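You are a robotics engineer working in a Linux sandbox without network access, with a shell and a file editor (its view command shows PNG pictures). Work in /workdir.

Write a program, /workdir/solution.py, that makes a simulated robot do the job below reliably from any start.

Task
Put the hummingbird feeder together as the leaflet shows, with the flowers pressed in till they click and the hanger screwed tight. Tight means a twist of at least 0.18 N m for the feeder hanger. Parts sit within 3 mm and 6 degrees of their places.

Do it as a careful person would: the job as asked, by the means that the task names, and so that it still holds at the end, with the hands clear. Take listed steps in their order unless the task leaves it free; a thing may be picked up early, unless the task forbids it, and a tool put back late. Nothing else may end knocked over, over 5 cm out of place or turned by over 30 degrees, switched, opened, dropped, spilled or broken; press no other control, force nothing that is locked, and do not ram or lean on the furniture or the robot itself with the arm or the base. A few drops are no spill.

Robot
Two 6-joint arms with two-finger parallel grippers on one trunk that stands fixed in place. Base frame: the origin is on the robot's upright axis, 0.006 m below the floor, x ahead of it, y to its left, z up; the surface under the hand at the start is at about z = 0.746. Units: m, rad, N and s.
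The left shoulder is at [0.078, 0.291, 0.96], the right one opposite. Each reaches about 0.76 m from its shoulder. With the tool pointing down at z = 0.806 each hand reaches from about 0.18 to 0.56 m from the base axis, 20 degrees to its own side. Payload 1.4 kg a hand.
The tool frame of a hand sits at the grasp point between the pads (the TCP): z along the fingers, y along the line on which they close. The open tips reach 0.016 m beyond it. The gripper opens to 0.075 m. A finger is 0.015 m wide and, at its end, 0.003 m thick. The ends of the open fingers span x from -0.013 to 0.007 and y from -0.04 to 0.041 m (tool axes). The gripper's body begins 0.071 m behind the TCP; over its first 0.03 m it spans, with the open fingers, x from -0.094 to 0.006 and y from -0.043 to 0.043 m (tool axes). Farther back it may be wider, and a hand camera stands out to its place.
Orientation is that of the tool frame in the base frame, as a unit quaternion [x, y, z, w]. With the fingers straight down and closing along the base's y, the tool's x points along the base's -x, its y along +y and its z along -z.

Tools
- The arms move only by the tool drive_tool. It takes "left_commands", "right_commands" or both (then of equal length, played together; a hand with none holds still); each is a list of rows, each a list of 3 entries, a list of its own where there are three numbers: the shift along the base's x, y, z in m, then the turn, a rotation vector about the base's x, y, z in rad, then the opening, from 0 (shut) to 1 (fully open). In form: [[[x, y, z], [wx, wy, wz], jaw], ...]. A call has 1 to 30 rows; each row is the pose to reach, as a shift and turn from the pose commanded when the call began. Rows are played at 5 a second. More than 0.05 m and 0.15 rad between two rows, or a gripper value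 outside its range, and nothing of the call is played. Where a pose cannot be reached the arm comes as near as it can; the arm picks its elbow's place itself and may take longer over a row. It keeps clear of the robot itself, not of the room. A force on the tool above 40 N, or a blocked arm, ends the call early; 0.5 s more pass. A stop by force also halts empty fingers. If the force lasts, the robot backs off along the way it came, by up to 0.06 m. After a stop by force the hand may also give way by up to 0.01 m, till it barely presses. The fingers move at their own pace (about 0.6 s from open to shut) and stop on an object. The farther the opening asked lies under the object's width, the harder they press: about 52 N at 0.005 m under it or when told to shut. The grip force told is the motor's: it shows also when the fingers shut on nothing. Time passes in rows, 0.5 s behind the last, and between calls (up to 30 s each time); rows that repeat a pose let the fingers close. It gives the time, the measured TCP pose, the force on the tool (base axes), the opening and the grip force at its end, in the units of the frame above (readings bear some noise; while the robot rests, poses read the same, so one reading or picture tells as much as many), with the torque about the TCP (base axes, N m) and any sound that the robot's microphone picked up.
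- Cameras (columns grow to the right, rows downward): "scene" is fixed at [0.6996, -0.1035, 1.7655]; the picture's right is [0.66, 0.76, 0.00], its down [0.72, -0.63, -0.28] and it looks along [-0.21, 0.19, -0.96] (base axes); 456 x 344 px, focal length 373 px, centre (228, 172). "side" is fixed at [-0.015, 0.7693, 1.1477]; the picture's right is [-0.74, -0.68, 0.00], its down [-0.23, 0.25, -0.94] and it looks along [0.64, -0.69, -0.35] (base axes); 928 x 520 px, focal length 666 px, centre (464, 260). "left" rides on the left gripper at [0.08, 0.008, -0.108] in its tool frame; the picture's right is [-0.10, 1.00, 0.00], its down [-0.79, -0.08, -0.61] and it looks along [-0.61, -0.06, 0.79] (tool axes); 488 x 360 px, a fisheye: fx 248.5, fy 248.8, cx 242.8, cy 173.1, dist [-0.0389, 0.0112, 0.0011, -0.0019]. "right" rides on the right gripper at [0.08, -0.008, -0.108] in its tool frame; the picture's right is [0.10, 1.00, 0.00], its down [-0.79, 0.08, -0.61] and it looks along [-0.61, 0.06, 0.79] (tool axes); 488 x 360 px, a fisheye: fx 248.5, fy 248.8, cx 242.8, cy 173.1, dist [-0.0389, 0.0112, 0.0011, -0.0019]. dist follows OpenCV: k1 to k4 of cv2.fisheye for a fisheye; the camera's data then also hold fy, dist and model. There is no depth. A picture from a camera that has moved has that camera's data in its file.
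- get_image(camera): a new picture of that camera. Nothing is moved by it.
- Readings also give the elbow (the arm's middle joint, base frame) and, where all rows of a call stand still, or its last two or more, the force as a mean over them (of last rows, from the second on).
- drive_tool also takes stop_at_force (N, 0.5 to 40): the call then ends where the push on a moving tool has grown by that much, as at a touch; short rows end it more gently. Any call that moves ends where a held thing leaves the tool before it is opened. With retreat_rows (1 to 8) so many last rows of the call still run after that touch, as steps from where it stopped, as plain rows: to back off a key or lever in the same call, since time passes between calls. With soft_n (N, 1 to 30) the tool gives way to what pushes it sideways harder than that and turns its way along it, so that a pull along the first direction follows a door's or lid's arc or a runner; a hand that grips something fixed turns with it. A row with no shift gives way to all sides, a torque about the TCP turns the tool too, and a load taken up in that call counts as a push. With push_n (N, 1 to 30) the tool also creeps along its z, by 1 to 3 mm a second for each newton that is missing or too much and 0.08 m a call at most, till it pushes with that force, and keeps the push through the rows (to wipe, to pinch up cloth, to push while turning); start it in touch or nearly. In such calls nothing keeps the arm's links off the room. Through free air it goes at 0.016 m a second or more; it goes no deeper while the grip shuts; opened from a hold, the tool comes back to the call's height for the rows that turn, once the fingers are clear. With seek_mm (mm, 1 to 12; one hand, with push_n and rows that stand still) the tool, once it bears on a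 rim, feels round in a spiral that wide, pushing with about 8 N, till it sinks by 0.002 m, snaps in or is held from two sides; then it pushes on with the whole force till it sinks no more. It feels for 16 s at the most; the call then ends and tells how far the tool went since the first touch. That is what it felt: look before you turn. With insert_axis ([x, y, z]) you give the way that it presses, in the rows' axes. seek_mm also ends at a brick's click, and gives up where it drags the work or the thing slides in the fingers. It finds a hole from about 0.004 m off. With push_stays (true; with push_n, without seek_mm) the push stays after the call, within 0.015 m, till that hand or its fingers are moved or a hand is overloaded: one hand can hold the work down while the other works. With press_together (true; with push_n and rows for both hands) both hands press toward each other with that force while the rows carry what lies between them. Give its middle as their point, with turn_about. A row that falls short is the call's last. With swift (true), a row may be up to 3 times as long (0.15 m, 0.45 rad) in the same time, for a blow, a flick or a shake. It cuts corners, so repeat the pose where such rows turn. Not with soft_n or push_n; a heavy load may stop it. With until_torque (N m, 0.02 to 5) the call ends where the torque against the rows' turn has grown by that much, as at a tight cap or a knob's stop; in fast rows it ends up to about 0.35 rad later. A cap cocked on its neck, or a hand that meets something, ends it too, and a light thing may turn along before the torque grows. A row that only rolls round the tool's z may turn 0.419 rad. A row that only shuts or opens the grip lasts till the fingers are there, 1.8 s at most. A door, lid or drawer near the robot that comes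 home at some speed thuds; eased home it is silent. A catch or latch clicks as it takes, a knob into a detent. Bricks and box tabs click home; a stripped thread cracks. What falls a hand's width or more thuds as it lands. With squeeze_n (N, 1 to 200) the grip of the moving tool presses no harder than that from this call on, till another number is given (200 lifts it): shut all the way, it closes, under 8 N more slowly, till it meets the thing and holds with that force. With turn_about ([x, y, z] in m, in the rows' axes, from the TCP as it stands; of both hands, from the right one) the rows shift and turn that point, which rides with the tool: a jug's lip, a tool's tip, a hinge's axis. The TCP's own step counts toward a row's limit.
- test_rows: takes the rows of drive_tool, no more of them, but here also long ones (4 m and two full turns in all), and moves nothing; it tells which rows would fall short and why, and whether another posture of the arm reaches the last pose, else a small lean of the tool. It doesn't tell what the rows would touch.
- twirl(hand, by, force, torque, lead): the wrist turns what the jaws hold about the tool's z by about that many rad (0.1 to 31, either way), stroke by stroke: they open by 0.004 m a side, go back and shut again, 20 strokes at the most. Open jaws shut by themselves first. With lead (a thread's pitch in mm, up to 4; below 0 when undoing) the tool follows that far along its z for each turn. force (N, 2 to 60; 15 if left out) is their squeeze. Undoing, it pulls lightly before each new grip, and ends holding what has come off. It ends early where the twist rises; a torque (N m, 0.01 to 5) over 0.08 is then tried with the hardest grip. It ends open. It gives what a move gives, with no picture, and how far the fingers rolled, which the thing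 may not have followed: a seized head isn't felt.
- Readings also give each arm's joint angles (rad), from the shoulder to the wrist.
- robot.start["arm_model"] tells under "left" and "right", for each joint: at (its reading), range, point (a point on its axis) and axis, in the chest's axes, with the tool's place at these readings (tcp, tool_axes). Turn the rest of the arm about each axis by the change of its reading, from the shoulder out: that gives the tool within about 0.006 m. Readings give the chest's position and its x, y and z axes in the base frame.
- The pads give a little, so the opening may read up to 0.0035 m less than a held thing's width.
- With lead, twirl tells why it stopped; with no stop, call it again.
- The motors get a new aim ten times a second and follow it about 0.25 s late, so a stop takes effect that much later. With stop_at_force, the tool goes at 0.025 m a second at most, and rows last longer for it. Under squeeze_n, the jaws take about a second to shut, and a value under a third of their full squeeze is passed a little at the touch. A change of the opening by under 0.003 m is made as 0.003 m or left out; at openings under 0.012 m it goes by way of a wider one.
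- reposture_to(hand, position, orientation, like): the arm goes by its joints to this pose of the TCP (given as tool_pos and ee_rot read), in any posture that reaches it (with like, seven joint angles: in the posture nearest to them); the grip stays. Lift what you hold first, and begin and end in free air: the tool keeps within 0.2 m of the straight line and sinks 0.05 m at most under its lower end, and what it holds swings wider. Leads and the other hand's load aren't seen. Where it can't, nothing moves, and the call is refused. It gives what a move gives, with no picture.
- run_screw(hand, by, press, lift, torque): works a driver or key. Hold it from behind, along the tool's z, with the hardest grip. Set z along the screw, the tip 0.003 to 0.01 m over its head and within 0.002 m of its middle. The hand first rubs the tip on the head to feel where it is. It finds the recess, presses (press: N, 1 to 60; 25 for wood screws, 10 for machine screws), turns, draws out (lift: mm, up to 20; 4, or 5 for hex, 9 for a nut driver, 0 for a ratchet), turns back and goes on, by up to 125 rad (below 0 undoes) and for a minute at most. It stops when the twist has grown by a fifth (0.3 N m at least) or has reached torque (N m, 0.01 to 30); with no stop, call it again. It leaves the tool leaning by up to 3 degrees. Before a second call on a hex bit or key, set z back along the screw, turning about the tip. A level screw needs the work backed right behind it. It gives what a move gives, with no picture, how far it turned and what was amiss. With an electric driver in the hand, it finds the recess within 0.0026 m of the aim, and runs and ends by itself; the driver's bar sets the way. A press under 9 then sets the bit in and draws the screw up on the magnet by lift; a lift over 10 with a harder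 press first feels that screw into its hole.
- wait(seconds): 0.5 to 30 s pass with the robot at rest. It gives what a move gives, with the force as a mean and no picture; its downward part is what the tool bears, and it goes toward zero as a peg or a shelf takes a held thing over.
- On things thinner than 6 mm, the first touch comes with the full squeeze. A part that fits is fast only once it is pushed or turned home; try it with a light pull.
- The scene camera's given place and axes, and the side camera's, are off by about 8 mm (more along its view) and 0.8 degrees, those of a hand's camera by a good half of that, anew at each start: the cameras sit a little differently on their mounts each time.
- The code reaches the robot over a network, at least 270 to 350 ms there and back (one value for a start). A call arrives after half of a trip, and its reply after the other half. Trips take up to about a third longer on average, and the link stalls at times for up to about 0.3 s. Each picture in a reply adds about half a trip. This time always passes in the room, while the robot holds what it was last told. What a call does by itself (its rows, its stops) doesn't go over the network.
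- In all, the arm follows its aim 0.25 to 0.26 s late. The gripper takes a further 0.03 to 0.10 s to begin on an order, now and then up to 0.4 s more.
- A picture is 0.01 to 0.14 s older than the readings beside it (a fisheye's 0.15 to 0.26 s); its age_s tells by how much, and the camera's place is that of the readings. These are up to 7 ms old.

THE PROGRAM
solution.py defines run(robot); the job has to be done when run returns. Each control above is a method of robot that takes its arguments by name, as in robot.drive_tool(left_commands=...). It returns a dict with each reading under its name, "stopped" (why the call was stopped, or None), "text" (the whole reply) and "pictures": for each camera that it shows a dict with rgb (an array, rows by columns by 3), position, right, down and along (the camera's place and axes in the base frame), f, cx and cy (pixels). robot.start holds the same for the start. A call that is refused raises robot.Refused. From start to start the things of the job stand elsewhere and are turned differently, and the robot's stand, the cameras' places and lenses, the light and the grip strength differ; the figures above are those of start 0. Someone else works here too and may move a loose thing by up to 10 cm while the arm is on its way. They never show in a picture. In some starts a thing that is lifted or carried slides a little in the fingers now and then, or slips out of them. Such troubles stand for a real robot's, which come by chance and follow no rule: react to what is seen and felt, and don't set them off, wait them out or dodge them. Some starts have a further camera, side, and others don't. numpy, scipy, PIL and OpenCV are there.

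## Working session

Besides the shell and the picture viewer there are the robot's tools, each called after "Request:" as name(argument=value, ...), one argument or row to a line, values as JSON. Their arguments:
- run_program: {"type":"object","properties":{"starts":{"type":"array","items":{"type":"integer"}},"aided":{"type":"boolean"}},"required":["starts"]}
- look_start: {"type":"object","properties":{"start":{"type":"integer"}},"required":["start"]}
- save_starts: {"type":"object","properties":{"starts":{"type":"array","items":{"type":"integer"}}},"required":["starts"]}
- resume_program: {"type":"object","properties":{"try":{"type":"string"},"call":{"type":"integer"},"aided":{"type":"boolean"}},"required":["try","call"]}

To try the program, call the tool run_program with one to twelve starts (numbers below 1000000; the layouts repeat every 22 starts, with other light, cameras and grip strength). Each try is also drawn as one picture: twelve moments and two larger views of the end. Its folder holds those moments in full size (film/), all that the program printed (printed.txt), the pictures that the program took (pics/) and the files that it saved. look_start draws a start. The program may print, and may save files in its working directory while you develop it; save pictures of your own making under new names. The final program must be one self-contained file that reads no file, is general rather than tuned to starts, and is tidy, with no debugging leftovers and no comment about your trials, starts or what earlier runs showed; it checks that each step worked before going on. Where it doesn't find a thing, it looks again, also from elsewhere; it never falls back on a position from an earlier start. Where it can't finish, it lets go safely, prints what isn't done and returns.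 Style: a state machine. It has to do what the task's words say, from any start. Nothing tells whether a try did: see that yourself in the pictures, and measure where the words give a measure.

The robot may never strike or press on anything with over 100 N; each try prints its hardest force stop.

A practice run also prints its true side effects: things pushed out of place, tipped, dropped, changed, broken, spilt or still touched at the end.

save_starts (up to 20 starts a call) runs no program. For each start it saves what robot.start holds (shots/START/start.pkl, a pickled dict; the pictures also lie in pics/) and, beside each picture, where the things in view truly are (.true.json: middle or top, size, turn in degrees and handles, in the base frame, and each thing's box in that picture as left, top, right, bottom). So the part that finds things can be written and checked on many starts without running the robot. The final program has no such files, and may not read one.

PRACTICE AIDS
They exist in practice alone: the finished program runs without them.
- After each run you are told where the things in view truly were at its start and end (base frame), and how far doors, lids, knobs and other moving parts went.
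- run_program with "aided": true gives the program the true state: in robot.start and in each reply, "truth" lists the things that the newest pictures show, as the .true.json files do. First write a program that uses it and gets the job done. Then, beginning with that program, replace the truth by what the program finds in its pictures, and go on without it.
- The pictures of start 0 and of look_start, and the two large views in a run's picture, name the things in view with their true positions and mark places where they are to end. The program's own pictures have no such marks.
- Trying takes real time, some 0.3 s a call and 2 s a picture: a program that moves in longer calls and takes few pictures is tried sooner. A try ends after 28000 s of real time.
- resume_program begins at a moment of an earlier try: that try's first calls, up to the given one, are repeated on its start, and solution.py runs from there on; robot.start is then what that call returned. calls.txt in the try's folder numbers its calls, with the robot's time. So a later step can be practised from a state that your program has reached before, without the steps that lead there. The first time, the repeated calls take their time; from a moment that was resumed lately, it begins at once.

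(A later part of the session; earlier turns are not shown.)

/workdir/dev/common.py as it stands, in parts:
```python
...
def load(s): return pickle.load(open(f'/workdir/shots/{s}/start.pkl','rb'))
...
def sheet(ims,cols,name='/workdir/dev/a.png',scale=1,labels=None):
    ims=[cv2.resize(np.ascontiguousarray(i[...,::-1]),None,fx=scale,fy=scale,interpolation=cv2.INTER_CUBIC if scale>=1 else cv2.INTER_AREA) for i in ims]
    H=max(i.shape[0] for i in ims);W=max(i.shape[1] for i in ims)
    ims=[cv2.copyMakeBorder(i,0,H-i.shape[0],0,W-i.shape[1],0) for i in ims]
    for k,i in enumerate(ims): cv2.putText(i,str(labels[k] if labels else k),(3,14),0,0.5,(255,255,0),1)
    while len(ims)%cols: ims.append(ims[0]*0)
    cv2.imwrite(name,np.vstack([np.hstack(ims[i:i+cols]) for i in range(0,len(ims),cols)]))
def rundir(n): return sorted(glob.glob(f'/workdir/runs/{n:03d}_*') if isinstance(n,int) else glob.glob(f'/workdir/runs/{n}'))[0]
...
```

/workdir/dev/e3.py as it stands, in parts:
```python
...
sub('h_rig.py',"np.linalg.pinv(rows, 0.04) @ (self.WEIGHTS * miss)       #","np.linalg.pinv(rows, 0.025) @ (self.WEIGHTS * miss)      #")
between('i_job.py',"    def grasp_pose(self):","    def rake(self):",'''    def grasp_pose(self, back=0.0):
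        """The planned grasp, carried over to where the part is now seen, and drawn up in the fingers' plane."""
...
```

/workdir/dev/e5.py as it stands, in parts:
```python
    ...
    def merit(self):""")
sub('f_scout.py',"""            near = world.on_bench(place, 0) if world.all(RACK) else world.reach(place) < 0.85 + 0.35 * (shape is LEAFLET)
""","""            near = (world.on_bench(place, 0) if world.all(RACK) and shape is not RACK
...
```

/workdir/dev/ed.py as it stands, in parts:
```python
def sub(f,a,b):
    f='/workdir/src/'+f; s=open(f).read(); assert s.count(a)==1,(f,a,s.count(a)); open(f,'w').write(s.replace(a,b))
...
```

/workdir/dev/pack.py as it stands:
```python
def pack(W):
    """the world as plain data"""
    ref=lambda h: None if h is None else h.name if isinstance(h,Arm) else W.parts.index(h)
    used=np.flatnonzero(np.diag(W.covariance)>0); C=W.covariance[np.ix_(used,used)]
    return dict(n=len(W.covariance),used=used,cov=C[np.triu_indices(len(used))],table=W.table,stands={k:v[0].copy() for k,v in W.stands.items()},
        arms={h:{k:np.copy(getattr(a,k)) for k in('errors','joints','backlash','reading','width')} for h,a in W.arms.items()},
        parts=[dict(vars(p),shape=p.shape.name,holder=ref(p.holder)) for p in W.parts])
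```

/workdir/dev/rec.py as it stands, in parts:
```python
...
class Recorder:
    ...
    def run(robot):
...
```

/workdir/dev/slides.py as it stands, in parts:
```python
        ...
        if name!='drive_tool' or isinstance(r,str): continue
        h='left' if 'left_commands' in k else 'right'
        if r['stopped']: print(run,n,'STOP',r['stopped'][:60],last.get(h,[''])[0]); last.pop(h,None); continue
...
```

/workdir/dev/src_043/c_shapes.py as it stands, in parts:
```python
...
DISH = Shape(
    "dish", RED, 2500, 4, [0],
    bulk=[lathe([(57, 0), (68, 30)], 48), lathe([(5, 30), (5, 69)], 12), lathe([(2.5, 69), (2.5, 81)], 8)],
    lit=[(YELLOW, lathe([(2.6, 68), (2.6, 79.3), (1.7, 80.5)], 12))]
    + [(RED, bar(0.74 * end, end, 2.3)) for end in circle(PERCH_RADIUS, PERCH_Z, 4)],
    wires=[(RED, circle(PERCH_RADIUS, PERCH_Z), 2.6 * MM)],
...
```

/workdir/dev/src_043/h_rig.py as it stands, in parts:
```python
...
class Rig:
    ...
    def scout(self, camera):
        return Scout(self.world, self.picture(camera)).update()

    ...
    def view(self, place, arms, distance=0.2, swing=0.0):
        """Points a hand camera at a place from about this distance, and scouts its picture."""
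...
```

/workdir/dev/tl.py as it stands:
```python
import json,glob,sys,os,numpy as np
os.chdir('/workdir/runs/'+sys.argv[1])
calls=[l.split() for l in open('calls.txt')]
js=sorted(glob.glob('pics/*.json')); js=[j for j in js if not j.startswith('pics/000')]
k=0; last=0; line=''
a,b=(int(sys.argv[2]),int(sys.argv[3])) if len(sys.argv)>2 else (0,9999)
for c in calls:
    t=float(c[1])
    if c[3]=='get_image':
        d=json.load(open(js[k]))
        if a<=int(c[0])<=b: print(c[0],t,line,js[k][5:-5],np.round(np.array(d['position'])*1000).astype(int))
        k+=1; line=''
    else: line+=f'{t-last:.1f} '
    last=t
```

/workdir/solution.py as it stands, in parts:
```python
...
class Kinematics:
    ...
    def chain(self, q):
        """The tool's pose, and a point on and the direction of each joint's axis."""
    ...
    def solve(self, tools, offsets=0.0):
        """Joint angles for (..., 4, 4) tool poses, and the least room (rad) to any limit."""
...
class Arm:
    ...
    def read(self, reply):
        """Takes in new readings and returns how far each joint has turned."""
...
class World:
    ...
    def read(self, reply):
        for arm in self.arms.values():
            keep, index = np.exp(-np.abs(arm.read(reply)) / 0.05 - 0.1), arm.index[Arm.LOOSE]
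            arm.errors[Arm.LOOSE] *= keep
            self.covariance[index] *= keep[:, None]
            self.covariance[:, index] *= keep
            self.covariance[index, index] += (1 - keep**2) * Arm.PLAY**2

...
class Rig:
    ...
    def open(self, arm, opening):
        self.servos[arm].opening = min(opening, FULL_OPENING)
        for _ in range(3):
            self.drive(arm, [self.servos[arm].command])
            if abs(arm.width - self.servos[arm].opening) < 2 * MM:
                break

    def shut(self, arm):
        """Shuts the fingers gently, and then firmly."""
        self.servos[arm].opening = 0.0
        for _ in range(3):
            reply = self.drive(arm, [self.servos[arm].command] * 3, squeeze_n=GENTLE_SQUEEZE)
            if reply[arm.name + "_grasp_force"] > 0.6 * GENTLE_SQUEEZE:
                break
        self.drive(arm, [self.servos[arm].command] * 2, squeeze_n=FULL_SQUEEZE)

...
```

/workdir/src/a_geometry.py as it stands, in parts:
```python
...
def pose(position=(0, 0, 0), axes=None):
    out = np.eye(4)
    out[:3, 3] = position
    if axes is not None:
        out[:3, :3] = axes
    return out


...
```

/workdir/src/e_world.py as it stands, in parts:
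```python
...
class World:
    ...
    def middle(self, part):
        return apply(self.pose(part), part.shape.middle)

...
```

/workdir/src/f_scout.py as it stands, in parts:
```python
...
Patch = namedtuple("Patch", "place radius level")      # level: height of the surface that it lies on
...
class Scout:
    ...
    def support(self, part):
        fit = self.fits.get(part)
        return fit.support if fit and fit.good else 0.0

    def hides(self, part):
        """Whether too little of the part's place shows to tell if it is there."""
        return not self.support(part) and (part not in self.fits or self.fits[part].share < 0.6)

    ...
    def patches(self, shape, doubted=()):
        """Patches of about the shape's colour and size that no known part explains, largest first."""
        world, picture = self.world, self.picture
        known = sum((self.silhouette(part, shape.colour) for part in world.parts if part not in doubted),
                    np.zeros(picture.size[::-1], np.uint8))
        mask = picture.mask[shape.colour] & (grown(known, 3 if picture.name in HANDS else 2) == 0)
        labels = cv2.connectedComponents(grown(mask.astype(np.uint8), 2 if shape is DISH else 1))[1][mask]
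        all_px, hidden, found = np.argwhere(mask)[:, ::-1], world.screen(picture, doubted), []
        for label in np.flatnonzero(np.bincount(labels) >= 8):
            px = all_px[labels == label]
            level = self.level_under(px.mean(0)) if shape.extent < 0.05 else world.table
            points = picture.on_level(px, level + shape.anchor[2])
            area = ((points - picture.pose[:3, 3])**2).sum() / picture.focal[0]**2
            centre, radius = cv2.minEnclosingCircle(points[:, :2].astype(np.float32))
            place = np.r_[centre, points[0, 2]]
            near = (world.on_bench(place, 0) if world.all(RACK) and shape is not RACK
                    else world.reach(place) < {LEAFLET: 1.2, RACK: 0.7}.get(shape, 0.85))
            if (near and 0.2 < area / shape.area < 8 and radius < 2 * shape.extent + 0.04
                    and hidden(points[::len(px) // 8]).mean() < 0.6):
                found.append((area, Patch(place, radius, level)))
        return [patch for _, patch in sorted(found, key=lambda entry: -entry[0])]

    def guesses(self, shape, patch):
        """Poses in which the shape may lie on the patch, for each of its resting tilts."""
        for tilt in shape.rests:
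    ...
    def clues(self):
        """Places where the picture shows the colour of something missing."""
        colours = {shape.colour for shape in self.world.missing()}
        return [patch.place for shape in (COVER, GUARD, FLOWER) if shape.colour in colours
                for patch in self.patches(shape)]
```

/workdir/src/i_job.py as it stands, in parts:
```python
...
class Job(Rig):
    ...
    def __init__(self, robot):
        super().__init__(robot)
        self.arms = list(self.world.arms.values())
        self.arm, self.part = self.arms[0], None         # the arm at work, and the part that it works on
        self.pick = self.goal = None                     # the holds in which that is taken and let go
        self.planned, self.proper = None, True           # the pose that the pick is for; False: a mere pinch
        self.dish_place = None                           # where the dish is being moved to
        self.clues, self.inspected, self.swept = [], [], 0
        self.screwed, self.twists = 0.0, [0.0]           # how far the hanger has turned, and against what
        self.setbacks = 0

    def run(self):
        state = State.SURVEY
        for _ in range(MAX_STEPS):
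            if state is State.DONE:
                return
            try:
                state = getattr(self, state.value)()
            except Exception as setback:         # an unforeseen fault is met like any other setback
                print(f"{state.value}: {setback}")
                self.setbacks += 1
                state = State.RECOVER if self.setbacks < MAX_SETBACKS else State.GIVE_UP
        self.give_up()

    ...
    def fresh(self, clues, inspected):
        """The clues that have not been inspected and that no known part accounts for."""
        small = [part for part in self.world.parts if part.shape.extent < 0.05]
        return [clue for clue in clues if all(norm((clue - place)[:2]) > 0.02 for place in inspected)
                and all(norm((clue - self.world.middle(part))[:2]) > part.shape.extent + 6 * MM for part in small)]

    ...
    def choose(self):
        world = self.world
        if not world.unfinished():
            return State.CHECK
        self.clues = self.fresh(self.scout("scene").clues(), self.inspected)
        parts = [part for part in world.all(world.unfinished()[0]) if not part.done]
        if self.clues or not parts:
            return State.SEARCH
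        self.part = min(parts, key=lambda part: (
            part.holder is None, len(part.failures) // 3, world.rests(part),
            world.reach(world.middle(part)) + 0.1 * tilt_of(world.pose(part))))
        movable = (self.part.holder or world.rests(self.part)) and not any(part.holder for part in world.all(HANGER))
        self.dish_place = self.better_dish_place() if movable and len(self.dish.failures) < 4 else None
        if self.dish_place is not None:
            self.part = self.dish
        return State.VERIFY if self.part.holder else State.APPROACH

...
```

View /workdir/dev/a.png

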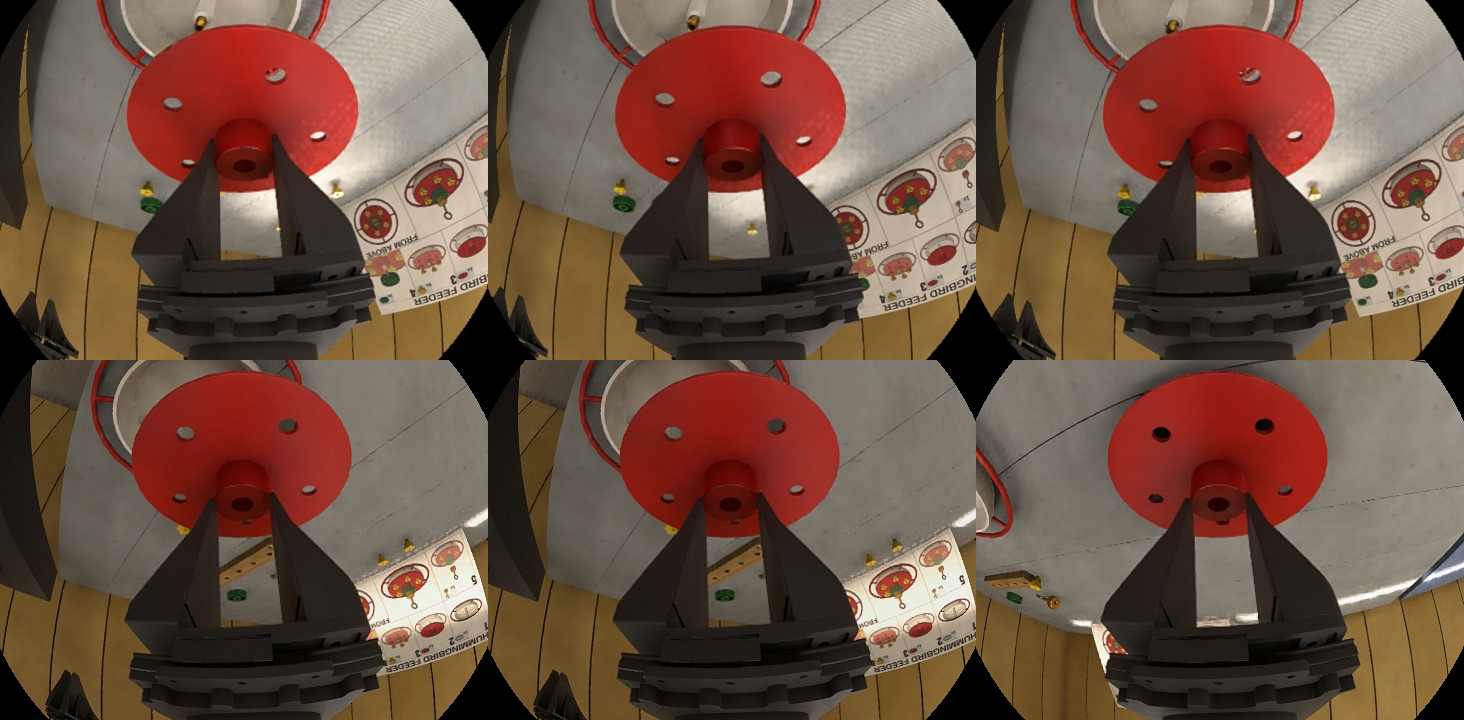

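```bash
cd /workdir/dev; cat trace.py rec.py aid.py replay.py o.sh; sed -n 1,150p ../src/e_world.py
```

```text
def mm(v,d=1): return '['+' '.join(f'{x:.{d}f}' for x in np.atleast_1d(v)*1e3)+']'
def hs(h): return h and f'{h.arm.name[0]} {mm(h.point,0)} y{h.yaw/DEG:.0f} p{h.pitch/DEG:.0f} t{h.tilt/DEG:.0f} r{h.roll/DEG:.0f} g{h.gap/MM:.0f} c{h.cost:.1f}'
def tr(W,part):
    if part is None or part not in W.parts: return '-'
    s=f'{mm(W.middle(part),0)} t{tilt_of(W.pose(part))/DEG:.0f}'
    c=[t for t in REC.truth if KIND[t['name']] is part.shape]
    if c:
        t=min(c,key=lambda t:norm(t['centre']-W.middle(part))); s+=f" e{mm(W.middle(part)-t['centre'],0)} T{t['tilt']}"
    return s
def fs(F,me=None): return ' '.join(f"{p.shape.name[0].upper() if p is me else p.shape.name[0]}{f.support*100:.0f}"+('' if f.good else '!') for p,f in F.items() if f.share>0.3 or f.good)
SNAPS={}
def wrap_state(name):
    f=getattr(Job,name)
    def g(s):
        global JOB; JOB=s
        say('==',name.upper(),s.part.shape.name if s.part else '',f'cpu {time.process_time():.0f} t {REC.last["t"]:.0f}')
        try: r=f(s)
        except Setback as e: say('!! SETBACK',name,str(e)[:70]); raise
        except Exception: say('!! CRASH',traceback.format_exc()); raise
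        finally:
            if name=='approach': say('pick' if s.proper else 'pinch',s.part.shape.name,hs(s.pick))
        if name=='carry': say('goal',hs(s.goal),r.name)
        if name=='search' and r is State.CHOOSE: say('known','; '.join(p.shape.name[0]+tr(s.world,p) for p in s.world.parts if not p.done and p.shape in SEATS))
        return r
    setattr(Job,name,g)
for st in State:
    if st is not State.DONE: wrap_state(st.value)
def hook(cls,name,after):
    f=getattr(cls,name)
    def g(s,*a,**k):
        r=f(s,*a,**k); after(s,r,*a,**k); return r
    setattr(cls,name,g)
hook(Rig,'picture',lambda s,r,c:SNAPS.__setitem__(len(REC.log)-1,pack(s.world)))
hook(Rig,'look',lambda s,r,*a:say('look',fs(r,s.part),'|',tr(s.world,s.part)))
hook(Rig,'scout',lambda s,r,c:say('scout',c,fs({p:f for p,f in r.fits.items() if p in s.world.parts},s.part),'| miss',''.join(p.name[0] for p in s.world.missing()),tr(s.world,s.part)))
hook(Rig,'shut',lambda s,r,a:say('shut',mm(a.width),REC.last[a.name+'_grasp_force']))
hook(Rig,'follow',lambda s,r,a,path,push=0,free=True:(not free or norm(a.force)>5) and say('BUMP' if free else f'push {push:.0f}','dev',mm(step_to(a.kinematics.chain(s.servos[a].aim)[0],a.reading)[:3]),'F',mm(a.force/1e3,0),'M',a.moment[2],*s.sounds))
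hook(World,'remove',lambda s,r,p:p.holder is None and say('removed',p.shape.name,mm(p.local[:3,3],0)))
hook(Scout,'adopt',lambda s,r,f,d:say('adopt?',f.shape.name,f'{f.support:.2f}',mm(apply(f.pose,f.shape.middle),0),round(tilt_of(f.pose)/DEG)))
main_run=run; run=recorded(run)
import pickle, time, traceback, sys
np.set_printoptions(precision=2, suppress=True, linewidth=170)
class Recorder:
    def __init__(s, robot):
        s.r=robot; s.start=robot.start; s.Refused=robot.Refused; s.log=[('start',{},robot.start)]; s.last=robot.start; s.truth=[t for t in robot.start.get('truth',[]) if t['name'] in KIND]
    def __getattr__(s, name):
        def f(**k):
            try: r=getattr(s.r,name)(**k)
            except s.Refused as e:
                s.log.append((name,k,str(e))); raise
            s.log.append((name,k,r))
            if name!='get_image': s.last=r
            if r.get('truth'): s.truth=[t for t in r['truth'] if t['name'] in KIND]
            return r
        return f
OUT=None; REC=None
def say(*a):
    print(len(REC.log)-1,*a,file=OUT or sys.stdout,flush=True)
def recorded(main):
    def run(robot):
        global OUT,REC
        REC=Recorder(robot); live=getattr(robot,'replay',None) is not True
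        if live: OUT=open('o.txt','w')
        try: main(REC)
        except Exception:
            say(traceback.format_exc()); print(traceback.format_exc()[-200:])
        finally:
            if live: pickle.dump(REC.log,open('log.pkl','wb')); pickle.dump(SNAPS,open('snaps.pkl','wb')); OUT.close()
    return run
def extra(r):
    known=('t','text','pictures','truth','chest position','chest axes')
    return {k:v for k,v in r.items() if k not in known and not k.startswith(('left_','right_')) and 'allow' not in k and v is not None}
KIND={'feeder dish':DISH,'feeder cover':COVER,'feeder flower':FLOWER,'ant guard':GUARD,'feeder hanger':HANGER}
def true_pose(t):
    R=rot(EZ*t['yaw']*DEG)@rot(EX*t['tilt']*DEG)
    return pose(np.array(t['centre'])-R@KIND[t['name']].middle,R)
def draw(pic,items,S=3):
    im=cv2.resize(np.clip(pic.rgb,0,255).astype(np.uint8),None,fx=S,fy=S,interpolation=cv2.INTER_CUBIC)
    for px,col in items:
        for u in px: cv2.circle(im,tuple(int(v) for v in np.round(((u+0.5)*S-0.5)*16)),12,col,-1,cv2.LINE_AA,4)
    return im
"""replay.py RUN [solution]: runs a program against a recorded log (tolerant of differing drive counts)."""
import os
os.environ['OMP_NUM_THREADS']='1';os.environ['OPENBLAS_NUM_THREADS']='1'
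from common import *
import sys
class End(BaseException): pass
class Replay:
    replay=True
    class Refused(Exception): pass
    def __init__(s,L,ns,upto=10**9):
        s.L=L; s.i=0; s.start=L[0][2]; s.last=dict(s.start,stopped=None); s.ns=ns; s.upto=upto; s.W=None
        init=ns['World'].__init__
        def hook(w,st): init(w,st); s.W=s.W or w
        ns['World'].__init__=hook
    def step(s):
        s.i+=1
        if s.i>=min(len(s.L),s.upto+1): raise End()
        return s.L[s.i]
    def get_image(s,camera):
        while True:
            n,k,r=s.step()
            if n=='get_image':
                if k['camera']==camera: return r
            elif not isinstance(r,str): s.W.read(r); s.last=r
    def drive_tool(s,**k):
        if s.i+1>=len(s.L) or s.L[s.i+1][0]!='get_image':
            r=s.step()[2]
            if isinstance(r,str): raise s.Refused(r)
            s.last=r
        return s.last
    wait=drive_tool
def program(path):
    ns={}; exec(compile(open(path).read(),path,'exec'),ns); return ns
def play(run,ns,upto=10**9):
    R=Replay(getlog(run),ns,upto); ns['RP']=R
    try: ns['run'](R)
    except End: pass
    return R
if __name__=='__main__':
    play(sys.argv[1],program(sys.argv[3] if len(sys.argv)>3 else '/workdir/solution.py'),int(sys.argv[2]) if len(sys.argv)>2 else 10**9)
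#!/bin/sh
# o.sh RUN from to : compact log
awk -v a=${2:-0} -v b=${3:-99999} '$1>=a && $1<=b' /workdir/runs/$1/o.txt | sed -E 's/ (l|r):[0-9.\/]+//g; s/ +/ /g; s/ cpu [0-9]+//; s/0\.([0-9]+)\//.\1\//g; s/\| [acdfhlr]+ /| /; s/\[ /[/g; s/\. / /g; s/\.\]/]/g' | cut -c1-190
# ---------------------------------------------------------------------------
# What is known about the arms, the cameras and the parts (one Kalman filter)
# ---------------------------------------------------------------------------
PLATFORM = Hull(box((-75, 172), (-442, 442), (795, 863)))       # the arms stand on it


def under_platform(points):
    """Which points lie in the gap between the platform and the table."""
    underside = PLATFORM.corners[:, 2].min()
    return (points[:, 2] < underside) & (PLATFORM.distance(points * [1, 1, 0] + EZ * PLATFORM.centre) < 0)


def lever(offset):
    """Carries a step (shift, turn) from one point to another that lies at the offset."""
    out = np.eye(6)
    out[:3, 3:] = -skew(offset)
    return out


def spread_of(shift, turn, axes=np.eye(3)):
    """Covariance of a step from deviations in mm and degrees along the given axes."""
    both = np.kron(np.eye(2), axes) * np.r_[np.multiply(shift, MM), np.multiply(turn, DEG)]
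    return both @ both.T


def slack_of(shape, sight):
    """How far a fit may be off; most along the line of sight, where only the shape's size tells."""
    depth = 0.6 * norm(sight) / shape.extent * min(1, 0.03 / shape.extent)
    return spread_of(shape.slack + EZ * depth, [shape.slack * MM / shape.extent / DEG] * 3, rot(turn_onto(EZ, sight)))


def hidden_by(solids, eye, points):
    """Which points lie behind any of the solids, given as (change into their frame, hulls, margin)."""
    hidden = np.zeros(len(points), bool)
    for into, hulls, margin in solids:
        a, b = apply(into, eye), apply(into, points)
        for hull in hulls:
            hidden |= hull.hides(a, b, margin)
    return hidden


def spins(shape, at, count):
    """Poses turned evenly about the shape's axis, till its look repeats."""
    if not shape.fold:
        return [at]
    return [at @ pose(axes=rot(EZ * wrap(2 * np.pi * i / count) / shape.fold)) for i in range(count)]


class Arm:
    """One arm's readings, and the model of how its true pose differs from them."""

    # Joint offsets, base shift and lean, sag, play in the joints, camera mount, and
    # steps of the tool that grow as the elbow straightens beyond each of the knees.
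    MEAN = np.r_[0, 8, 8, 0, 0, 0,   0, 0, -2, 0, -21,   0.5, 0, 8,   [0] * 30] * 1e-3
    PLAY = np.array([1.2, 0.6, 0.7, 1.5, 2.0, 2.5]) * 1e-3
    KNEES = np.array([0.95, 0.77, 0.62])
    DEVIATION = np.r_[12, 15, 15, 50, 50, 50,   10, 4, 4, 4, 12,   0.5, 1, 5,   PLAY * 1e3,
                      5, 4, 5, 6, 6, 6,   np.kron([0.2, 1, 0.7], [12, 45, 15, 70, 25, 100])] * 1e-3
    OFFSET, BASE, SAG, LOOSE, MOUNT, STRETCH = (
        slice(a, b) for a, b in ((0, 6), (6, 11), (11, 14), (14, 20), (20, 26), (26, 44)))

    def __init__(self, name, start, index):
        self.name, self.index = name, index
        self.kinematics = Kinematics(start, name)
        self.side = np.sign(self.kinematics.base[1])
        self.errors = self.MEAN.copy()
        self.joints, self.backlash = np.array(start[name + "_joint angles"])[Kinematics.USED], 0.0
        self.read(start)
        self.given_mount = inv(self.reading) @ Picture(name, start["pictures"][name]).given

    def read(self, reply):
        """Takes in new readings and returns how far each joint has turned."""
        name = self.name
        self.reading = pose(reply[name + "_tool_pos"], Rotation.from_quat(reply[name + "_ee_rot"]).as_matrix())
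        self.width = reply[name + "_grip_width"]
        self.force = np.array(reply.get(name + "_mean force", reply[name + "_wrist_force"]))
        self.moment = np.array(reply[name + "_moment"])
        turn = np.array(reply[name + "_joint angles"])[Kinematics.USED] - self.joints
        self.joints = self.joints + turn
        self.backlash = np.clip(self.backlash - turn[0], -0.002, 0.002)
        return turn

    @property
    def mount(self):
        return moved(self.given_mount, self.errors[self.MOUNT])

    @property
    def stand(self):
        """The error in the place of the arm's base."""
        base = self.errors[self.BASE]
        return moved(turned(np.eye(4), np.r_[base[3:], 0], self.kinematics.base), base[:3])

    def model(self, reading, joints):
        """The true tool pose for these readings, and its change with each error term."""
        tool, points, axes = self.kinematics.chain(joints)
        weights = [(1, 15, points[1:3].mean(0)), (2, 10, points[2:4].mean(0)), (3, 4.5, points[4]),
                   (4, 4, apply(tool, [-0.044, 0, -0.16])), (5, 7, apply(tool, [-0.04, 0, -0.09]))]
        load = sum(-w * cross(axes, at - points)[:, 2] * (np.arange(6) <= j) for j, w, at in weights)
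        sag = load[:, None] * np.array([[0, 1, 0, 0, 0, 0], [0, 0, 1, 0, 0, 0], [0, 0, 0, 1, 1, 1]]).T
        hang = np.tanh(load / 0.05) * [0, 0, 0, 0.0022, 0.0017, 0.003] + self.backlash * np.eye(6)[0]
        e = self.errors
        true_joints = joints + e[self.OFFSET] + sag @ e[self.SAG] + e[self.LOOSE] + hang
        true = self.stand @ self.kinematics.chain(true_joints)[0] @ inv(tool) @ reading
        by_joint = self.kinematics.jacobian(true_joints)
        by_base = lever(true[:3, 3] - self.kinematics.base)[:, :5]
        by_stretch = np.kron(np.maximum(self.KNEES - joints[2], 0), np.kron(np.eye(2), rot(axes[0] * joints[0])))
        return (moved(true, by_stretch @ e[self.STRETCH]),
                np.hstack([by_joint, by_base, by_joint @ sag, by_joint, np.zeros((6, 6)), by_stretch]))

    @property
    def tool(self):
        return self.model(self.reading, self.joints)[0]

    def reading_for(self, tool):
        """The reading at which the tool truly has this pose."""
        reading = tool @ inv(self.tool) @ self.reading
        for _ in range(3):
            reading = tool @ inv(self.model(reading, self.kinematics.solve(reading)[0])[0]) @ reading
        return reading

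    def joints_for(self, tool):
        return self.kinematics.solve(self.reading_for(tool))[0]

    def posture(self, tools):
        """Rough joint readings for true tool poses, and the least room to any limit."""
        return self.kinematics.solve(inv(self.stand) @ tools, self.errors[self.OFFSET])

    def keeps_apart(self, tool):
        """Whether the hand would stay clear of its own shoulder, of the trunk and of the other, parked arm."""
        kinematics = self.kinematics
        wrist, camera = apply(tool, [kinematics.wrist, self.given_mount[:3, 3]])
        parked = kinematics.base * [1, -1, 1] + EX * 0.17
        return (kinematics.distance(camera) > 0.088 and kinematics.distance(wrist) > 0.125
                and kinematics.bearing(wrist) * self.side > -68 * DEG and norm((wrist - parked)[:2]) > 0.19)

    @lru_cache(maxsize=8)
    def links(self, joints):
        """Solids round the upper arm, the forearm, the wrist link and its motor."""
        tool, p, _ = self.kinematics.chain(joints + self.errors[self.OFFSET])
        p, wrist = apply(self.stand, p), apply(self.stand @ tool, self.kinematics.wrist)
        motor = wrist + 1.9 * (p[4] - wrist)
        links = (p[1], p[2], 48), (p[2], p[3], 45), (p[3], wrist, 42), (wrist, motor, 34)
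        return [Hull(bar(*link)) for link in links]


class Part:
    """A thing; its pose is relative to its holder: the table (None), an arm or another part."""

    def __init__(self, shape, at, index):
        self.shape, self.local, self.index = shape, at, index
```

Request:
save_starts(
  starts=[7020,7024],
)

```text
shots/7020: start.pkl, pics/000_scene.true.json, pics/000_right.true.json, pics/000_left.true.json, pics/000_side.true.json
shots/7024: start.pkl, pics/000_scene.true.json, pics/000_right.true.json, pics/000_left.true.json, pics/000_side.true.json
```

```bash
cd /workdir/dev; cat > blind.py <<'E'
"""blind.py RUN upto [program]: replays an unrecorded run from its pictures alone; moves are taken as perfect."""
import os
os.environ['OMP_NUM_THREADS']='1';os.environ['OPENBLAS_NUM_THREADS']='1'
from common import *
import sys
class End(BaseException): pass
def play(run,upto,path=None,hooks=None):
    d=rundir(run); ns={}
    code=open(path or d+'/solution.py').read()+''.join(open('/workdir/dev/'+f).read() for f in ('aid.py','pack.py','rec.py','trace.py'))
    exec(compile(code,'prog','exec'),ns)
    calls=[l.split() for l in open(d+'/calls.txt')]; js=[j for j in sorted(glob.glob(d+'/pics/*.json')) if '/000_' not in j and 'true' not in j]
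    pics=list(zip([int(c[0]) for c in calls if c[3]=='get_image'],js))
    class R:
        replay=True; n=0
        class Refused(Exception): pass
        start=load(run.split('start')[1]); last=dict(start,stopped=None,text='')
        def get_image(s,camera):
            s.n,j=pics.pop(0)
            if s.n>upto: raise End()
            if camera not in os.path.basename(j): print('DIVERGED',camera,j); raise End()
            p=json.load(open(j)); p['rgb']=cv2.imread(j[:-4]+'png')[...,::-1]
            if camera!='scene':
                W=ns['JOB'].world; arm=W.arms[camera]; s.put(arm,ns['Picture'](camera,p).given@ns['inv'](arm.given_mount)); W.read(s.last)
            return dict(pictures={camera:p})
        def put(s,arm,T):
            s.last=L=dict(s.last); h=arm.name; q=np.array(L[h+'_joint angles']); q[ns['Kinematics'].USED]=arm.kinematics.solve(T)[0]
            L[h+'_joint angles']=q; L[h+'_tool_pos']=T[:3,3]; L[h+'_ee_rot']=ns['Rotation'].from_matrix(T[:3,:3]).as_quat()
        def drive_tool(s,**k):
            J=ns['JOB']; arm=J.world.arms['left' if 'left_commands' in k else 'right']; sv=J.servos[arm]
            s.put(arm,arm.kinematics.chain(sv.aim)[0]); L=s.last; h=arm.name
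            if 'squeeze_n' in k: L[h+'_grip_width']={'dish':.0099,'cover':.0306,'flower':.022}.get(J.part.shape.name,ns['GRIPS'][J.part.shape].width-.002)
            elif not J.holding or sv.opening>0: L[h+'_grip_width']=sv.opening
            L[h+'_grasp_force']=50; L['heard']='snap' if sv.push>6 else None
            return L
    r=ns['RP']=R(); ns['say']=lambda *a:print(r.n,*a)
    if hooks: hooks(ns)
    try: ns['run'](r)
    except End: pass
    return ns
if __name__=='__main__': play(sys.argv[1],int(sys.argv[2]),*sys.argv[3:])
E
(python3 blind.py 043_start7024 284 > o2.txt 2>&1 &) ; python3 blind.py 043_start7019 140 2>&1 | grep -v " push " | sed -E 's/ cpu.*//' | cut -c1-150 | awk '$1>=38'
```

```text
41 look l63 D71 r77 a88 h90 f72 | [469 75 800] t2
41 == CARRY dish
41 goal l [330 50 803] y-45 p20 t0 r0 g20 c0.1 SET_DOWN
41 == SET_DOWN dish
43 scout left l76 D69 a70 h84 f59 | miss  [333 50 806] t1
49 adopt? flower 0.63 [421 -94 749] 180
49 scout left l75 D84 r88 h56 | miss  [331 49 778] t0
49 == CHOOSE dish
50 scout scene l78 r82 D96 c95 a95 | miss  [331 49 778] t0
50 == APPROACH cover
52 scout left l96 C84 | miss  [485 300 753] t0
52 pick cover l [485 300 761] y0 p20 t-0 r0 g20 c0.1
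52 == GRASP cover
54 look l98 C86 | [485 300 753] t0
56 look l97 C83 | [485 300 753] t0
56 shut [30.6] 50
60 look l97 C77 | [482 299 781] t1
60 == CARRY cover
60 goal l [331 49 788] y-45 p20 t0 r0 g20 c0.1 INSERT
60 == INSERT cover
62 scout left l73 C76 a73 | miss  [331 48 858] t0
63 look l73 C76 a75 | [331 48 858] t0
63 !! SETBACK insert the feeder is not where it was
insert: the feeder is not where it was
63 == RECOVER cover
65 scout scene l77 r82 d7! C90 a97 | miss  [331 48 859] t0
65 == SET_DOWN cover
67 scout left C81 d7! | miss  [421 270 782] t0
73 adopt? cover 0.88 [422 270 752] 0
73 scout left C88 d5! r83 | miss  [422 270 753] t0
73 == CHOOSE cover
74 adopt? dish 0.82 [278 72 778] 0
74 scout scene l78 r82 d96 C97 a95 | miss  [422 269 753] t0
74 == APPROACH dish
76 scout left c86 | miss  [278 72 778] t0
76 !! SETBACK approach the dish cannot be seen from here
76 pick dish l [278 72 803] y-45 p15 t0 r0 g20 c0.1
approach: the dish cannot be seen from here
76 == RECOVER dish
DIVERGED right /workdir/runs/043_start7019/pics/096_left.json
```

```bash
cd /workdir/dev; sed -n 150,410p ../src/e_world.py; cp ../runs/043_start7019/pics/$(python3 tl.py 043_start7019 74 74 | grep -o '[0-9]*_scene').png a.png
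```

```text
        self.shape, self.local, self.index = shape, at, index
        self.holder = None
        self.spin_known = False
        self.proof = 0.0             # the greatest share of its whole outline that a picture has borne out
        self.done = False            # it is home on the feeder
        self.clicked = False
        self.presses = 0
        self.failures = []           # the tool poses with which the work on it has gone wrong

    def rides_on(self, holder):
        return self.holder is holder or (isinstance(self.holder, Part) and self.holder.rides_on(holder))


class World:
    """Estimates the arms' and cameras' errors, the table's height and the parts' poses."""

    def __init__(self, start):
        self.covariance = np.zeros((0, 0))
        self.arms = {hand: Arm(hand, start, self.grow(Arm.DEVIATION)) for hand in HANDS}
        self.stands = {name: (np.zeros(6), self.grow([0.012] * 3 + [0.012] * 3))
                       for name in start["pictures"] if name not in HANDS}
        self.table, self.table_index = 0.74, self.grow([0.012])
        self.parts = []
        self.slots = [self.grow([0] * 6) for _ in range(18)]
        self.fallen = set()          # kinds of part that may have come to lie in any way

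    def grow(self, deviations):
        count = len(self.covariance)
        self.covariance = np.pad(self.covariance, (0, len(deviations)))
        self.covariance[count:, count:] = np.diag(np.square(deviations))
        return np.arange(count, len(self.covariance))

    def blank(self, rows=6):
        return np.zeros((rows, len(self.covariance)))

    def read(self, reply):
        for arm in self.arms.values():
            keep, index = np.exp(-np.abs(arm.read(reply)) / 0.05 - 0.1), arm.index[Arm.LOOSE]
            arm.errors[Arm.LOOSE] *= keep
            self.covariance[index] *= keep[:, None]
            self.covariance[:, index] *= keep
            self.covariance[index, index] += (1 - keep**2) * Arm.PLAY**2

    def frame(self, thing):
        """The pose of an arm's tool or of a part, and its change with the filter's state."""
        change = self.blank()
        if thing is None:
            return np.eye(4), change
        if isinstance(thing, Arm):
            at, change[:, thing.index] = thing.model(thing.reading, thing.joints)
            return at, change
        return self.carried(thing.holder, thing.local, thing.index)

    def carried(self, holder, local, index):
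        base, change = self.frame(holder)
        change = lever(base[:3, :3] @ local[:3, 3]) @ change
        change[:, index] += np.kron(np.eye(2), base[:3, :3])
        return base @ local, change

    def pose(self, thing):
        return self.frame(thing)[0]

    def middle(self, part):
        return apply(self.pose(part), part.shape.middle)

    def aim(self, picture):
        """Gives the picture its camera's true pose; returns that pose's change with the state."""
        if picture.name in self.arms:
            arm = self.arms[picture.name]
            picture.pose, change = self.carried(arm, arm.mount, arm.index[Arm.MOUNT])
        else:
            error, index = self.stands[picture.name]
            picture.pose, change = moved(picture.given, error), self.blank()
            change[:, index] = np.eye(6)
        return change

    def learn(self, rows, information, pull):
        """Kalman update from evidence, in information form, about rows @ state."""
        shared = self.covariance @ rows.T
        gain = shared @ np.linalg.inv(np.eye(len(rows)) + information @ rows @ shared)
        step = gain @ pull
        self.covariance -= gain @ information @ shared.T
        self.covariance = (self.covariance + self.covariance.T) / 2
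        self.table += step[self.table_index[0]]
        for arm in self.arms.values():
            arm.errors += step[arm.index]
        for error, index in self.stands.values():
            error += step[index]
        for part in self.parts:
            part.local = moved(part.local, step[part.index])

    def assume(self, rows, misses, deviations):
        weights = 1 / np.square(deviations)
        self.learn(np.atleast_2d(rows), np.diag(weights), weights * misses)

    def reset(self, part, holder, local, spread):
        """Forgets all about a part's pose and starts again from this one."""
        part.holder, part.local = holder, local
        self.covariance[part.index] = 0
        self.covariance[:, part.index] = 0
        self.covariance[np.ix_(part.index, part.index)] = spread

    def loosen(self, part, spread):
        """Allows for an unknown step (base axes, about its middle) of the part on its holder."""
        into = (np.kron(np.eye(2), self.pose(part.holder)[:3, :3].T)
                @ lever(self.pose(part)[:3, 3] - self.middle(part)))
        self.covariance[np.ix_(part.index, part.index)] += into @ spread @ into.T

    def all(self, shape):
        return [part for part in self.parts if part.shape is shape]

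    def one(self, shape):
        return next(iter(self.all(shape)), None)

    def missing(self):
        return [shape for shape in COUNTS if len(self.all(shape)) < COUNTS[shape]]

    def unfinished(self):
        """The shapes that are not all home yet, in the leaflet's order."""
        return [shape for shape in SEATS if sum(part.done for part in self.all(shape)) < COUNTS[shape]]

    def forget_spins(self, holder):
        """Allows for a part, and all that rides on it, having turned by any angle."""
        for part in self.parts:
            part.spin_known &= not (part is holder or part.rides_on(holder))

    def add(self, shape):
        free = [slot for slot in self.slots if all(slot is not part.index for part in self.parts)]
        self.parts.append(Part(shape, np.eye(4), free[0] if free else self.grow([0] * 6)))
        return self.parts[-1]

    def remove(self, lost):
        self.parts = [part for part in self.parts if part is not lost and not part.rides_on(lost)]

    def reach(self, places):
        """How far places are from the nearer arm."""
        return np.min([arm.kinematics.distance(places) for arm in self.arms.values()], 0)

    def seats(self, shape):
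        """The free places on the feeder for this kind of part: (holder, point in the holder's frame)."""
        dish, cover = self.one(DISH), self.one(COVER)
        if shape is FLOWER:
            seats = [(cover, port + EZ * SEATS[shape]) for port in PORTS] if cover and cover.done else []
        else:
            seats = [(dish, EZ * SEATS[shape])] if dish else []
        return [(holder, point) for holder, point in seats if not any(
            part.holder is holder and norm(part.local[:3, 3] - point) < 0.02 for part in self.all(shape))]

    def put_in(self, part, seat, doubt):
        """Starts again from a seat on the feeder, with a height that is known to so many mm."""
        self.reset(part, seat[0], pose(seat[1]), spread_of([0.5, 0.5, doubt], [doubt, doubt, 10]))
        part.spin_known = False

    def bench(self):
        """The bench's frame: at the rack, with x along it and y away from the robot."""
        at = self.pose(self.one(RACK))
        away = np.arctan2(at[1, 3], at[0, 3])
        heading = away + wrap(np.arctan2(at[1, 1], at[0, 1]) - away, np.pi)
        return pose(at[:3, 3], rot(EZ * (heading - np.pi / 2)))

    def on_bench(self, places, inset):
        bench = self.bench()
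        local = (places[..., :2] - bench[:2, 3]) @ bench[:2, :2]
        return ((local > BENCH_TOP[0] + inset) & (local < BENCH_TOP[1] - inset)).all(-1)

    def table_places(self):
        """A grid of places within reach and well inside the bench's edges."""
        places = np.mgrid[-0.2:0.8:0.01, -1:1:0.01].reshape(2, -1).T
        return places[self.on_bench(places, 0.1) & (self.reach(places) < 0.65)]

    def walls(self):
        """A point on each wall and the way into it; without the rack, the robot keeps to its own width."""
        if self.all(RACK):
            return [(apply(self.bench(), EX * WALL), self.bench()[:3, 0])]
        return [(side * EY * PLATFORM.corners[:, 1].max(), side * EY) for side in (1, -1)]

    def put_down(self, part, at, doubt):
        """Starts again from a pose that is known to so many mm."""
        self.reset(part, None, at, spread_of([doubt] * 3, [10] * 3))
        part.spin_known = part.shape in (RACK, LEAFLET) or (part.shape is HANGER and tilt_of(at) > 1)
        if self.rests(part):
            self.settle(part)
        else:
            self.assume(self.frame(part)[1][2], 0.0, [6 * MM])

    def rests(self, part):
        """Whether the part lies on the table alone, and leans on nothing else."""
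        at, shape = self.pose(part), part.shape
        doubt = np.sqrt(self.covariance[self.table_index[0], self.table_index[0]])
        return (apply(at, shape.points)[:, 2].min() < self.table + 5 * MM + 2 * doubt
                and abs(shape.rest_near(at) - tilt_of(at)) < (4 if shape is COVER else 6) * DEG)

    def settle(self, part):
        """Uses that the part rests on the table."""
        for _ in range(2):
            at, change = self.frame(part)
            tilt = part.shape.rest_near(at)
            up = EZ * np.cos(tilt) + unit(at[2, :3] * [part.shape is not HANGER, 1, 0]) * np.sin(tilt)
            rows, misses = change[3:5], turn_onto(at[:3, :3] @ up, EZ)[:2]
            if np.sin(tilt) > 0.1 and part.shape is not HANGER:      # free to roll
                hinge = unit(cross(EZ, at[:3, 2]))[None, :2]
                rows, misses = hinge @ rows, hinge @ misses
            self.assume(rows, misses, np.full(len(rows), 0.015 if np.sin(tilt) > 0.1 else 0.001))
            at, change = self.frame(part)
            change[2, self.table_index] -= 1
            self.assume(change[2], self.table - (part.shape.points @ up).min() - at[2, 3], [0.3 * MM])

    def attach(self, part, holder):
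        """From now on the part moves with this holder."""
        at, change = self.frame(part)
        base, base_change = self.frame(holder)
        transfer = np.eye(len(self.covariance))
        transfer[part.index] = (np.kron(np.eye(2), base[:3, :3].T)
                                @ (change - lever(at[:3, 3] - base[:3, 3]) @ base_change))
        self.covariance = transfer @ self.covariance @ transfer.T
        part.holder, part.local = holder, inv(base) @ at

    def solids(self, without):
        return [(inv(self.pose(part)), part.shape.screens, 0.5 * MM) for part in self.parts if part not in without]

    def screen(self, picture, subjects):
        """A test of which points the robot and the other things hide from the camera."""
        solids = self.solids(subjects) + [(np.eye(4), [PLATFORM], 0)]
        for arm in self.arms.values():
            own, into = arm.name == picture.name, inv(arm.tool)
            if arm not in subjects:
                held = any(part.holder is arm for part in self.parts if part in subjects)
                gripper = gripper_at(arm.width + (6 * MM if held else 0))
                solids.append((into, gripper.hulls[:-2] if own else gripper.hulls, (1 if own else 2) * MM))
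            if not own:
                solids.append((np.eye(4), arm.links(tuple(arm.joints.round(2))), 0))
        return partial(hidden_by, solids, picture.pose[:3, 3])

    def relative(self, picture, thing, middle):
        """A thing's pose, and how its place before the camera changes with the state."""
        camera = self.aim(picture)
        at, change = self.frame(thing)
        middle = apply(at, middle)
        return at, lever(middle - at[:3, 3]) @ change - lever(middle - picture.pose[:3, 3]) @ camera

    def match(self, picture, part, extra=0.0):
        """Fits a part to the picture, without learning from it yet."""
        shape = part.shape
        at, rows = self.relative(picture, part, shape.middle)
        spread = rows @ self.covariance @ rows.T + 0.3 * slack_of(shape, (at - picture.pose)[:3, 3]) + extra
        hidden = self.screen(picture, [part])
        count = 1 if part.spin_known else {DISH: 12, COVER: 8}.get(shape, 4)
        return Fit.best([Fit(picture, shape, at, spread, hidden) for at in spins(shape, at, count)], 4)

    def accept(self, part, fit):
        part.local, part.proof = inv(self.pose(part.holder)) @ fit.start, max(part.proof, fit.proof)
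        _, rows = self.relative(fit.picture, part, part.shape.middle)
        slack = slack_of(part.shape, (fit.pose - fit.picture.pose)[:3, 3])
        trust = np.linalg.inv(np.eye(6) + fit.information @ slack)
        self.learn(rows, trust @ fit.information, trust @ fit.pull)
        self.aim(fit.picture)
        if not part.spin_known:
            part.spin_known = len(fit.trace) > 35 and fit.share > 0.5 and fit.picture.name in HANDS
            self.loosen(part, spread_of([0] * 3, [0, 0, 3 if part.spin_known else 8], self.pose(part)[:3, :3]))

    def see_fingers(self, picture):
```

View /workdir/dev/a.png

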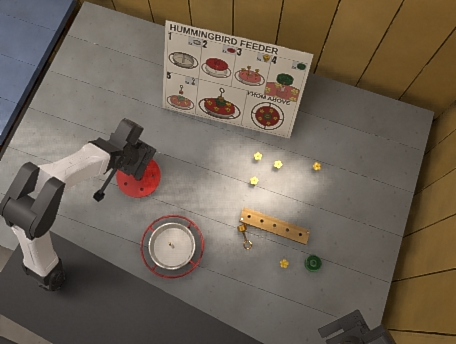

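```bash
cd /workdir/dev; python3 tl.py 043_start7019 60 175; echo; grep -v " push " o2.txt | sed -E 's/ cpu.*//' | cut -c1-150 | tail -12
```

```text
60 123.0 3.0 1.2 2.3  075_left [377 300 873]
62 127.5 4.2  078_left [257 129 950]
63 128.7  079_left [257 129 950]
65 130.9 1.9  081_scene [ 182 -164 2143]
67 135.7 4.5  083_left [316 280 873]
73 146.9 3.0 2.0 1.6 1.3 3.0  091_left [317 282 895]
74 148.1  092_scene [ 182 -164 2143]
76 151.0 2.6  094_left [317 271 895]
78 155.5 4.2  096_left [317 270 861]
80 158.2 2.3  099_left [316 269 845]
84 165.2 3.2 1.2 2.2  103_left [314 271 872]
86 169.8 4.2  106_left [251 123 951]
87 171.0  107_left [251 123 951]
89 173.8 2.4  109_scene [ 182 -164 2143]
91 178.2 4.0  111_left [367 257 875]
97 188.9 2.5 2.1 1.6 1.2 3.0  118_left [368 259 895]
98 189.9  119_scene [ 182 -164 2143]
100 192.7 2.5  121_left [373 270 897]
102 197.2 4.2  123_left [372 271 862]
104 199.9 2.4  125_left [371 271 846]
108 206.9 3.2 1.2 2.3  130_left [369 271 872]
110 211.0 3.8  133_left [259 132 950]
111 212.3  134_left [259 132 950]
113 215.0 2.4  136_scene [ 182 -164 2143]
115 219.8 4.5  138_left [266 287 874]
121 230.8 2.8 2.0 1.6 1.2 3.0  145_left [266 288 894]
122 231.8  146_scene [ 182 -164 2143]
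124 236.3 4.2  148_left [214 152 951]
126 240.5 3.9  150_left [214 151 916]
128 243.1 2.3  152_left [214 151 900]
132 250.5 3.7 1.2 2.2  157_left [212 153 928]
134 252.9 2.1  159_left [265 130 928]
140 263.7 2.6 2.0 1.6 1.2 3.1  166_left [267 129 948]
141 265.2  167_scene [ 182 -164 2143]
143 269.3 3.8  169_left [266 281 895]
145 273.2 3.6  171_left [265 281 860]
147 275.9 2.3  173_left [265 281 845]
151 282.7 3.0 1.2 2.3  178_left [265 281 874]
153 287.3 4.2  180_left [256 126 950]
155 290.4 2.8  182_left [254 126 931]
158 293.4 1.5 1.2  185_left [254 126 930]
167 309.3 1.6 1.2 1.3 2.2 2.4 2.7 1.1 3.1  195_left [255 123 919]
168 310.1  196_scene [ 182 -164 2143]
171 319.8 6.0 3.3  199_right [ 275 -277  893]
174 325.1 3.8 1.2  202_right [ 274 -276  858]

57 goal l [330 -149 791] y-75 p20 t0 r0 g20 c0.2 INSERT
57 == INSERT cover
59 scout left C75 d87 r71 a81 f84 f81 | miss  [328 -147 860] t0
61 look d83 C78 r73 a82 f85 f79 | [329 -148 841] t0
64 look d83 C77 r73 a86 f86 f62 | [330 -147 840] t1
64 == VERIFY cover
74 look d75 r73 C87 a86 f84 f69 | [329 -150 779] t0
74 == CHOOSE cover
75 scout scene l81 r77 d91 C96 a92 | miss  [330 -151 778] t0
75 == APPROACH flower
DIVERGED left /workdir/runs/043_start7024/pics/098_right.json
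78 pick flower l [442 26 762] y0 p35 t0 r0 g20 c0.3
```

```bash
cd /workdir/dev; cat > t47.py <<'E'
import blind,io,contextlib,sys
from common import *
out=sys.stdout; ims=[]
def hooks(ns):
    f=ns['Scout'].identify
    def g(s,shape,patch,doubted):
        r=f(s,shape,patch,doubted)
        if ns['RP'].n>=62 and shape.name in('dish','cover'):
            print(ns['RP'].n,shape.name,patch.place.round(3),round(patch.radius,3),round(r.support,2),round(r.surprise,1),round(r.trace.share,2),r.pose[:3,3].round(3),file=out)
        return r
    ns['Scout'].identify=g
    u=ns['Scout'].update
    def h(s):
        if ns['RP'].n in (65,67,73,74):
            P=s.picture; im=np.clip(P.rgb,0,255).astype(np.uint8); im[P.mask[0]]=(0,255,255); ims.append(im)
        return u(s)
    ns['Scout'].update=h
with contextlib.redirect_stdout(io.StringIO()): ns=blind.play('043_start7019',74,hooks=hooks)
sheet(ims,4)
print(ns['DISH'].area,ns['DISH'].extent)
E
python3 t47.py
```

```text
62 dish [ 0.23 -0.    0.75] 0.04 0.05 0.6 0.3 [ 0.22 -0.01  0.74]
65 dish [0.25 0.01 0.75] 0.063 0.95 19.3 0.49 [0.28 0.07 0.74]
67 dish [0.34 0.1  0.75] 0.062 0.0 0.0 0.49 [0.34 0.1  0.74]
73 cover [0.42 0.27 0.75] 0.067 0.88 1.9 0.94 [0.42 0.27 0.74]
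73 dish [0.34 0.09 0.75] 0.072 0.0 0.0 0.49 [0.34 0.09 0.74]
74 dish [0.23 0.04 0.75] 0.071 0.82 15.4 1.0 [0.28 0.07 0.74]
0.0025 0.09300000000000001
```

View /workdir/dev/a.png

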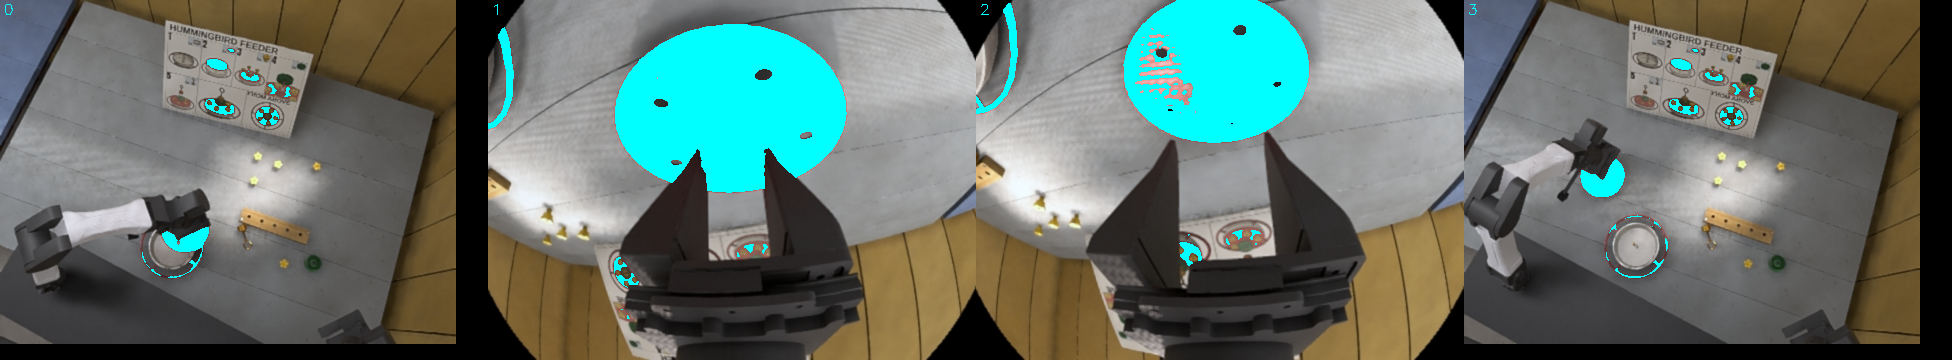

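```bash
cd /workdir/dev; cat > e.py <<'E'
from ed import *
sub('f_scout.py','''                found.append((area, Patch(place, radius, level)))
''','''                found.append((area, Patch(place, radius, level)))
        # The dish's thin ring may show only in scraps, so the ground round its last place counts as a patch.
        found += [(0, Patch(world.middle(part), 2 * shape.extent, world.table)) for part in doubted
                  if part.shape is shape is DISH and not (self.support(part) or self.hides(part))]
''')
sub('i_job.py','''        self.clues = self.fresh(self.scout("scene").clues(), self.inspected)
        parts = [''','''        scout = self.scout("scene")
        self.clues = self.fresh(scout.clues(), self.inspected)
        if self.unsure and not scout.support(self.dish):
            self.view(world.middle(self.dish), self.arms, 0.3)
        self.unsure = False
        parts = [''')
sub('i_job.py','''        self.setbacks = 0

''','''        self.setbacks, self.unsure = 0, False            # after a setback the feeder's place is in doubt

''')
sub('i_job.py','''                self.setbacks += 1
''','''                self.setbacks, self.unsure = self.setbacks + 1, True
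''')
E
python3 e.py
cat > ../solution.py <<'E'
def run(robot):
    s=robot.start
    print({k:v for k,v in s.items() if k.startswith('left_') or k in('t','heard','stopped')})
    print(s['text'][:500])
E
```

```text
(no output)
```

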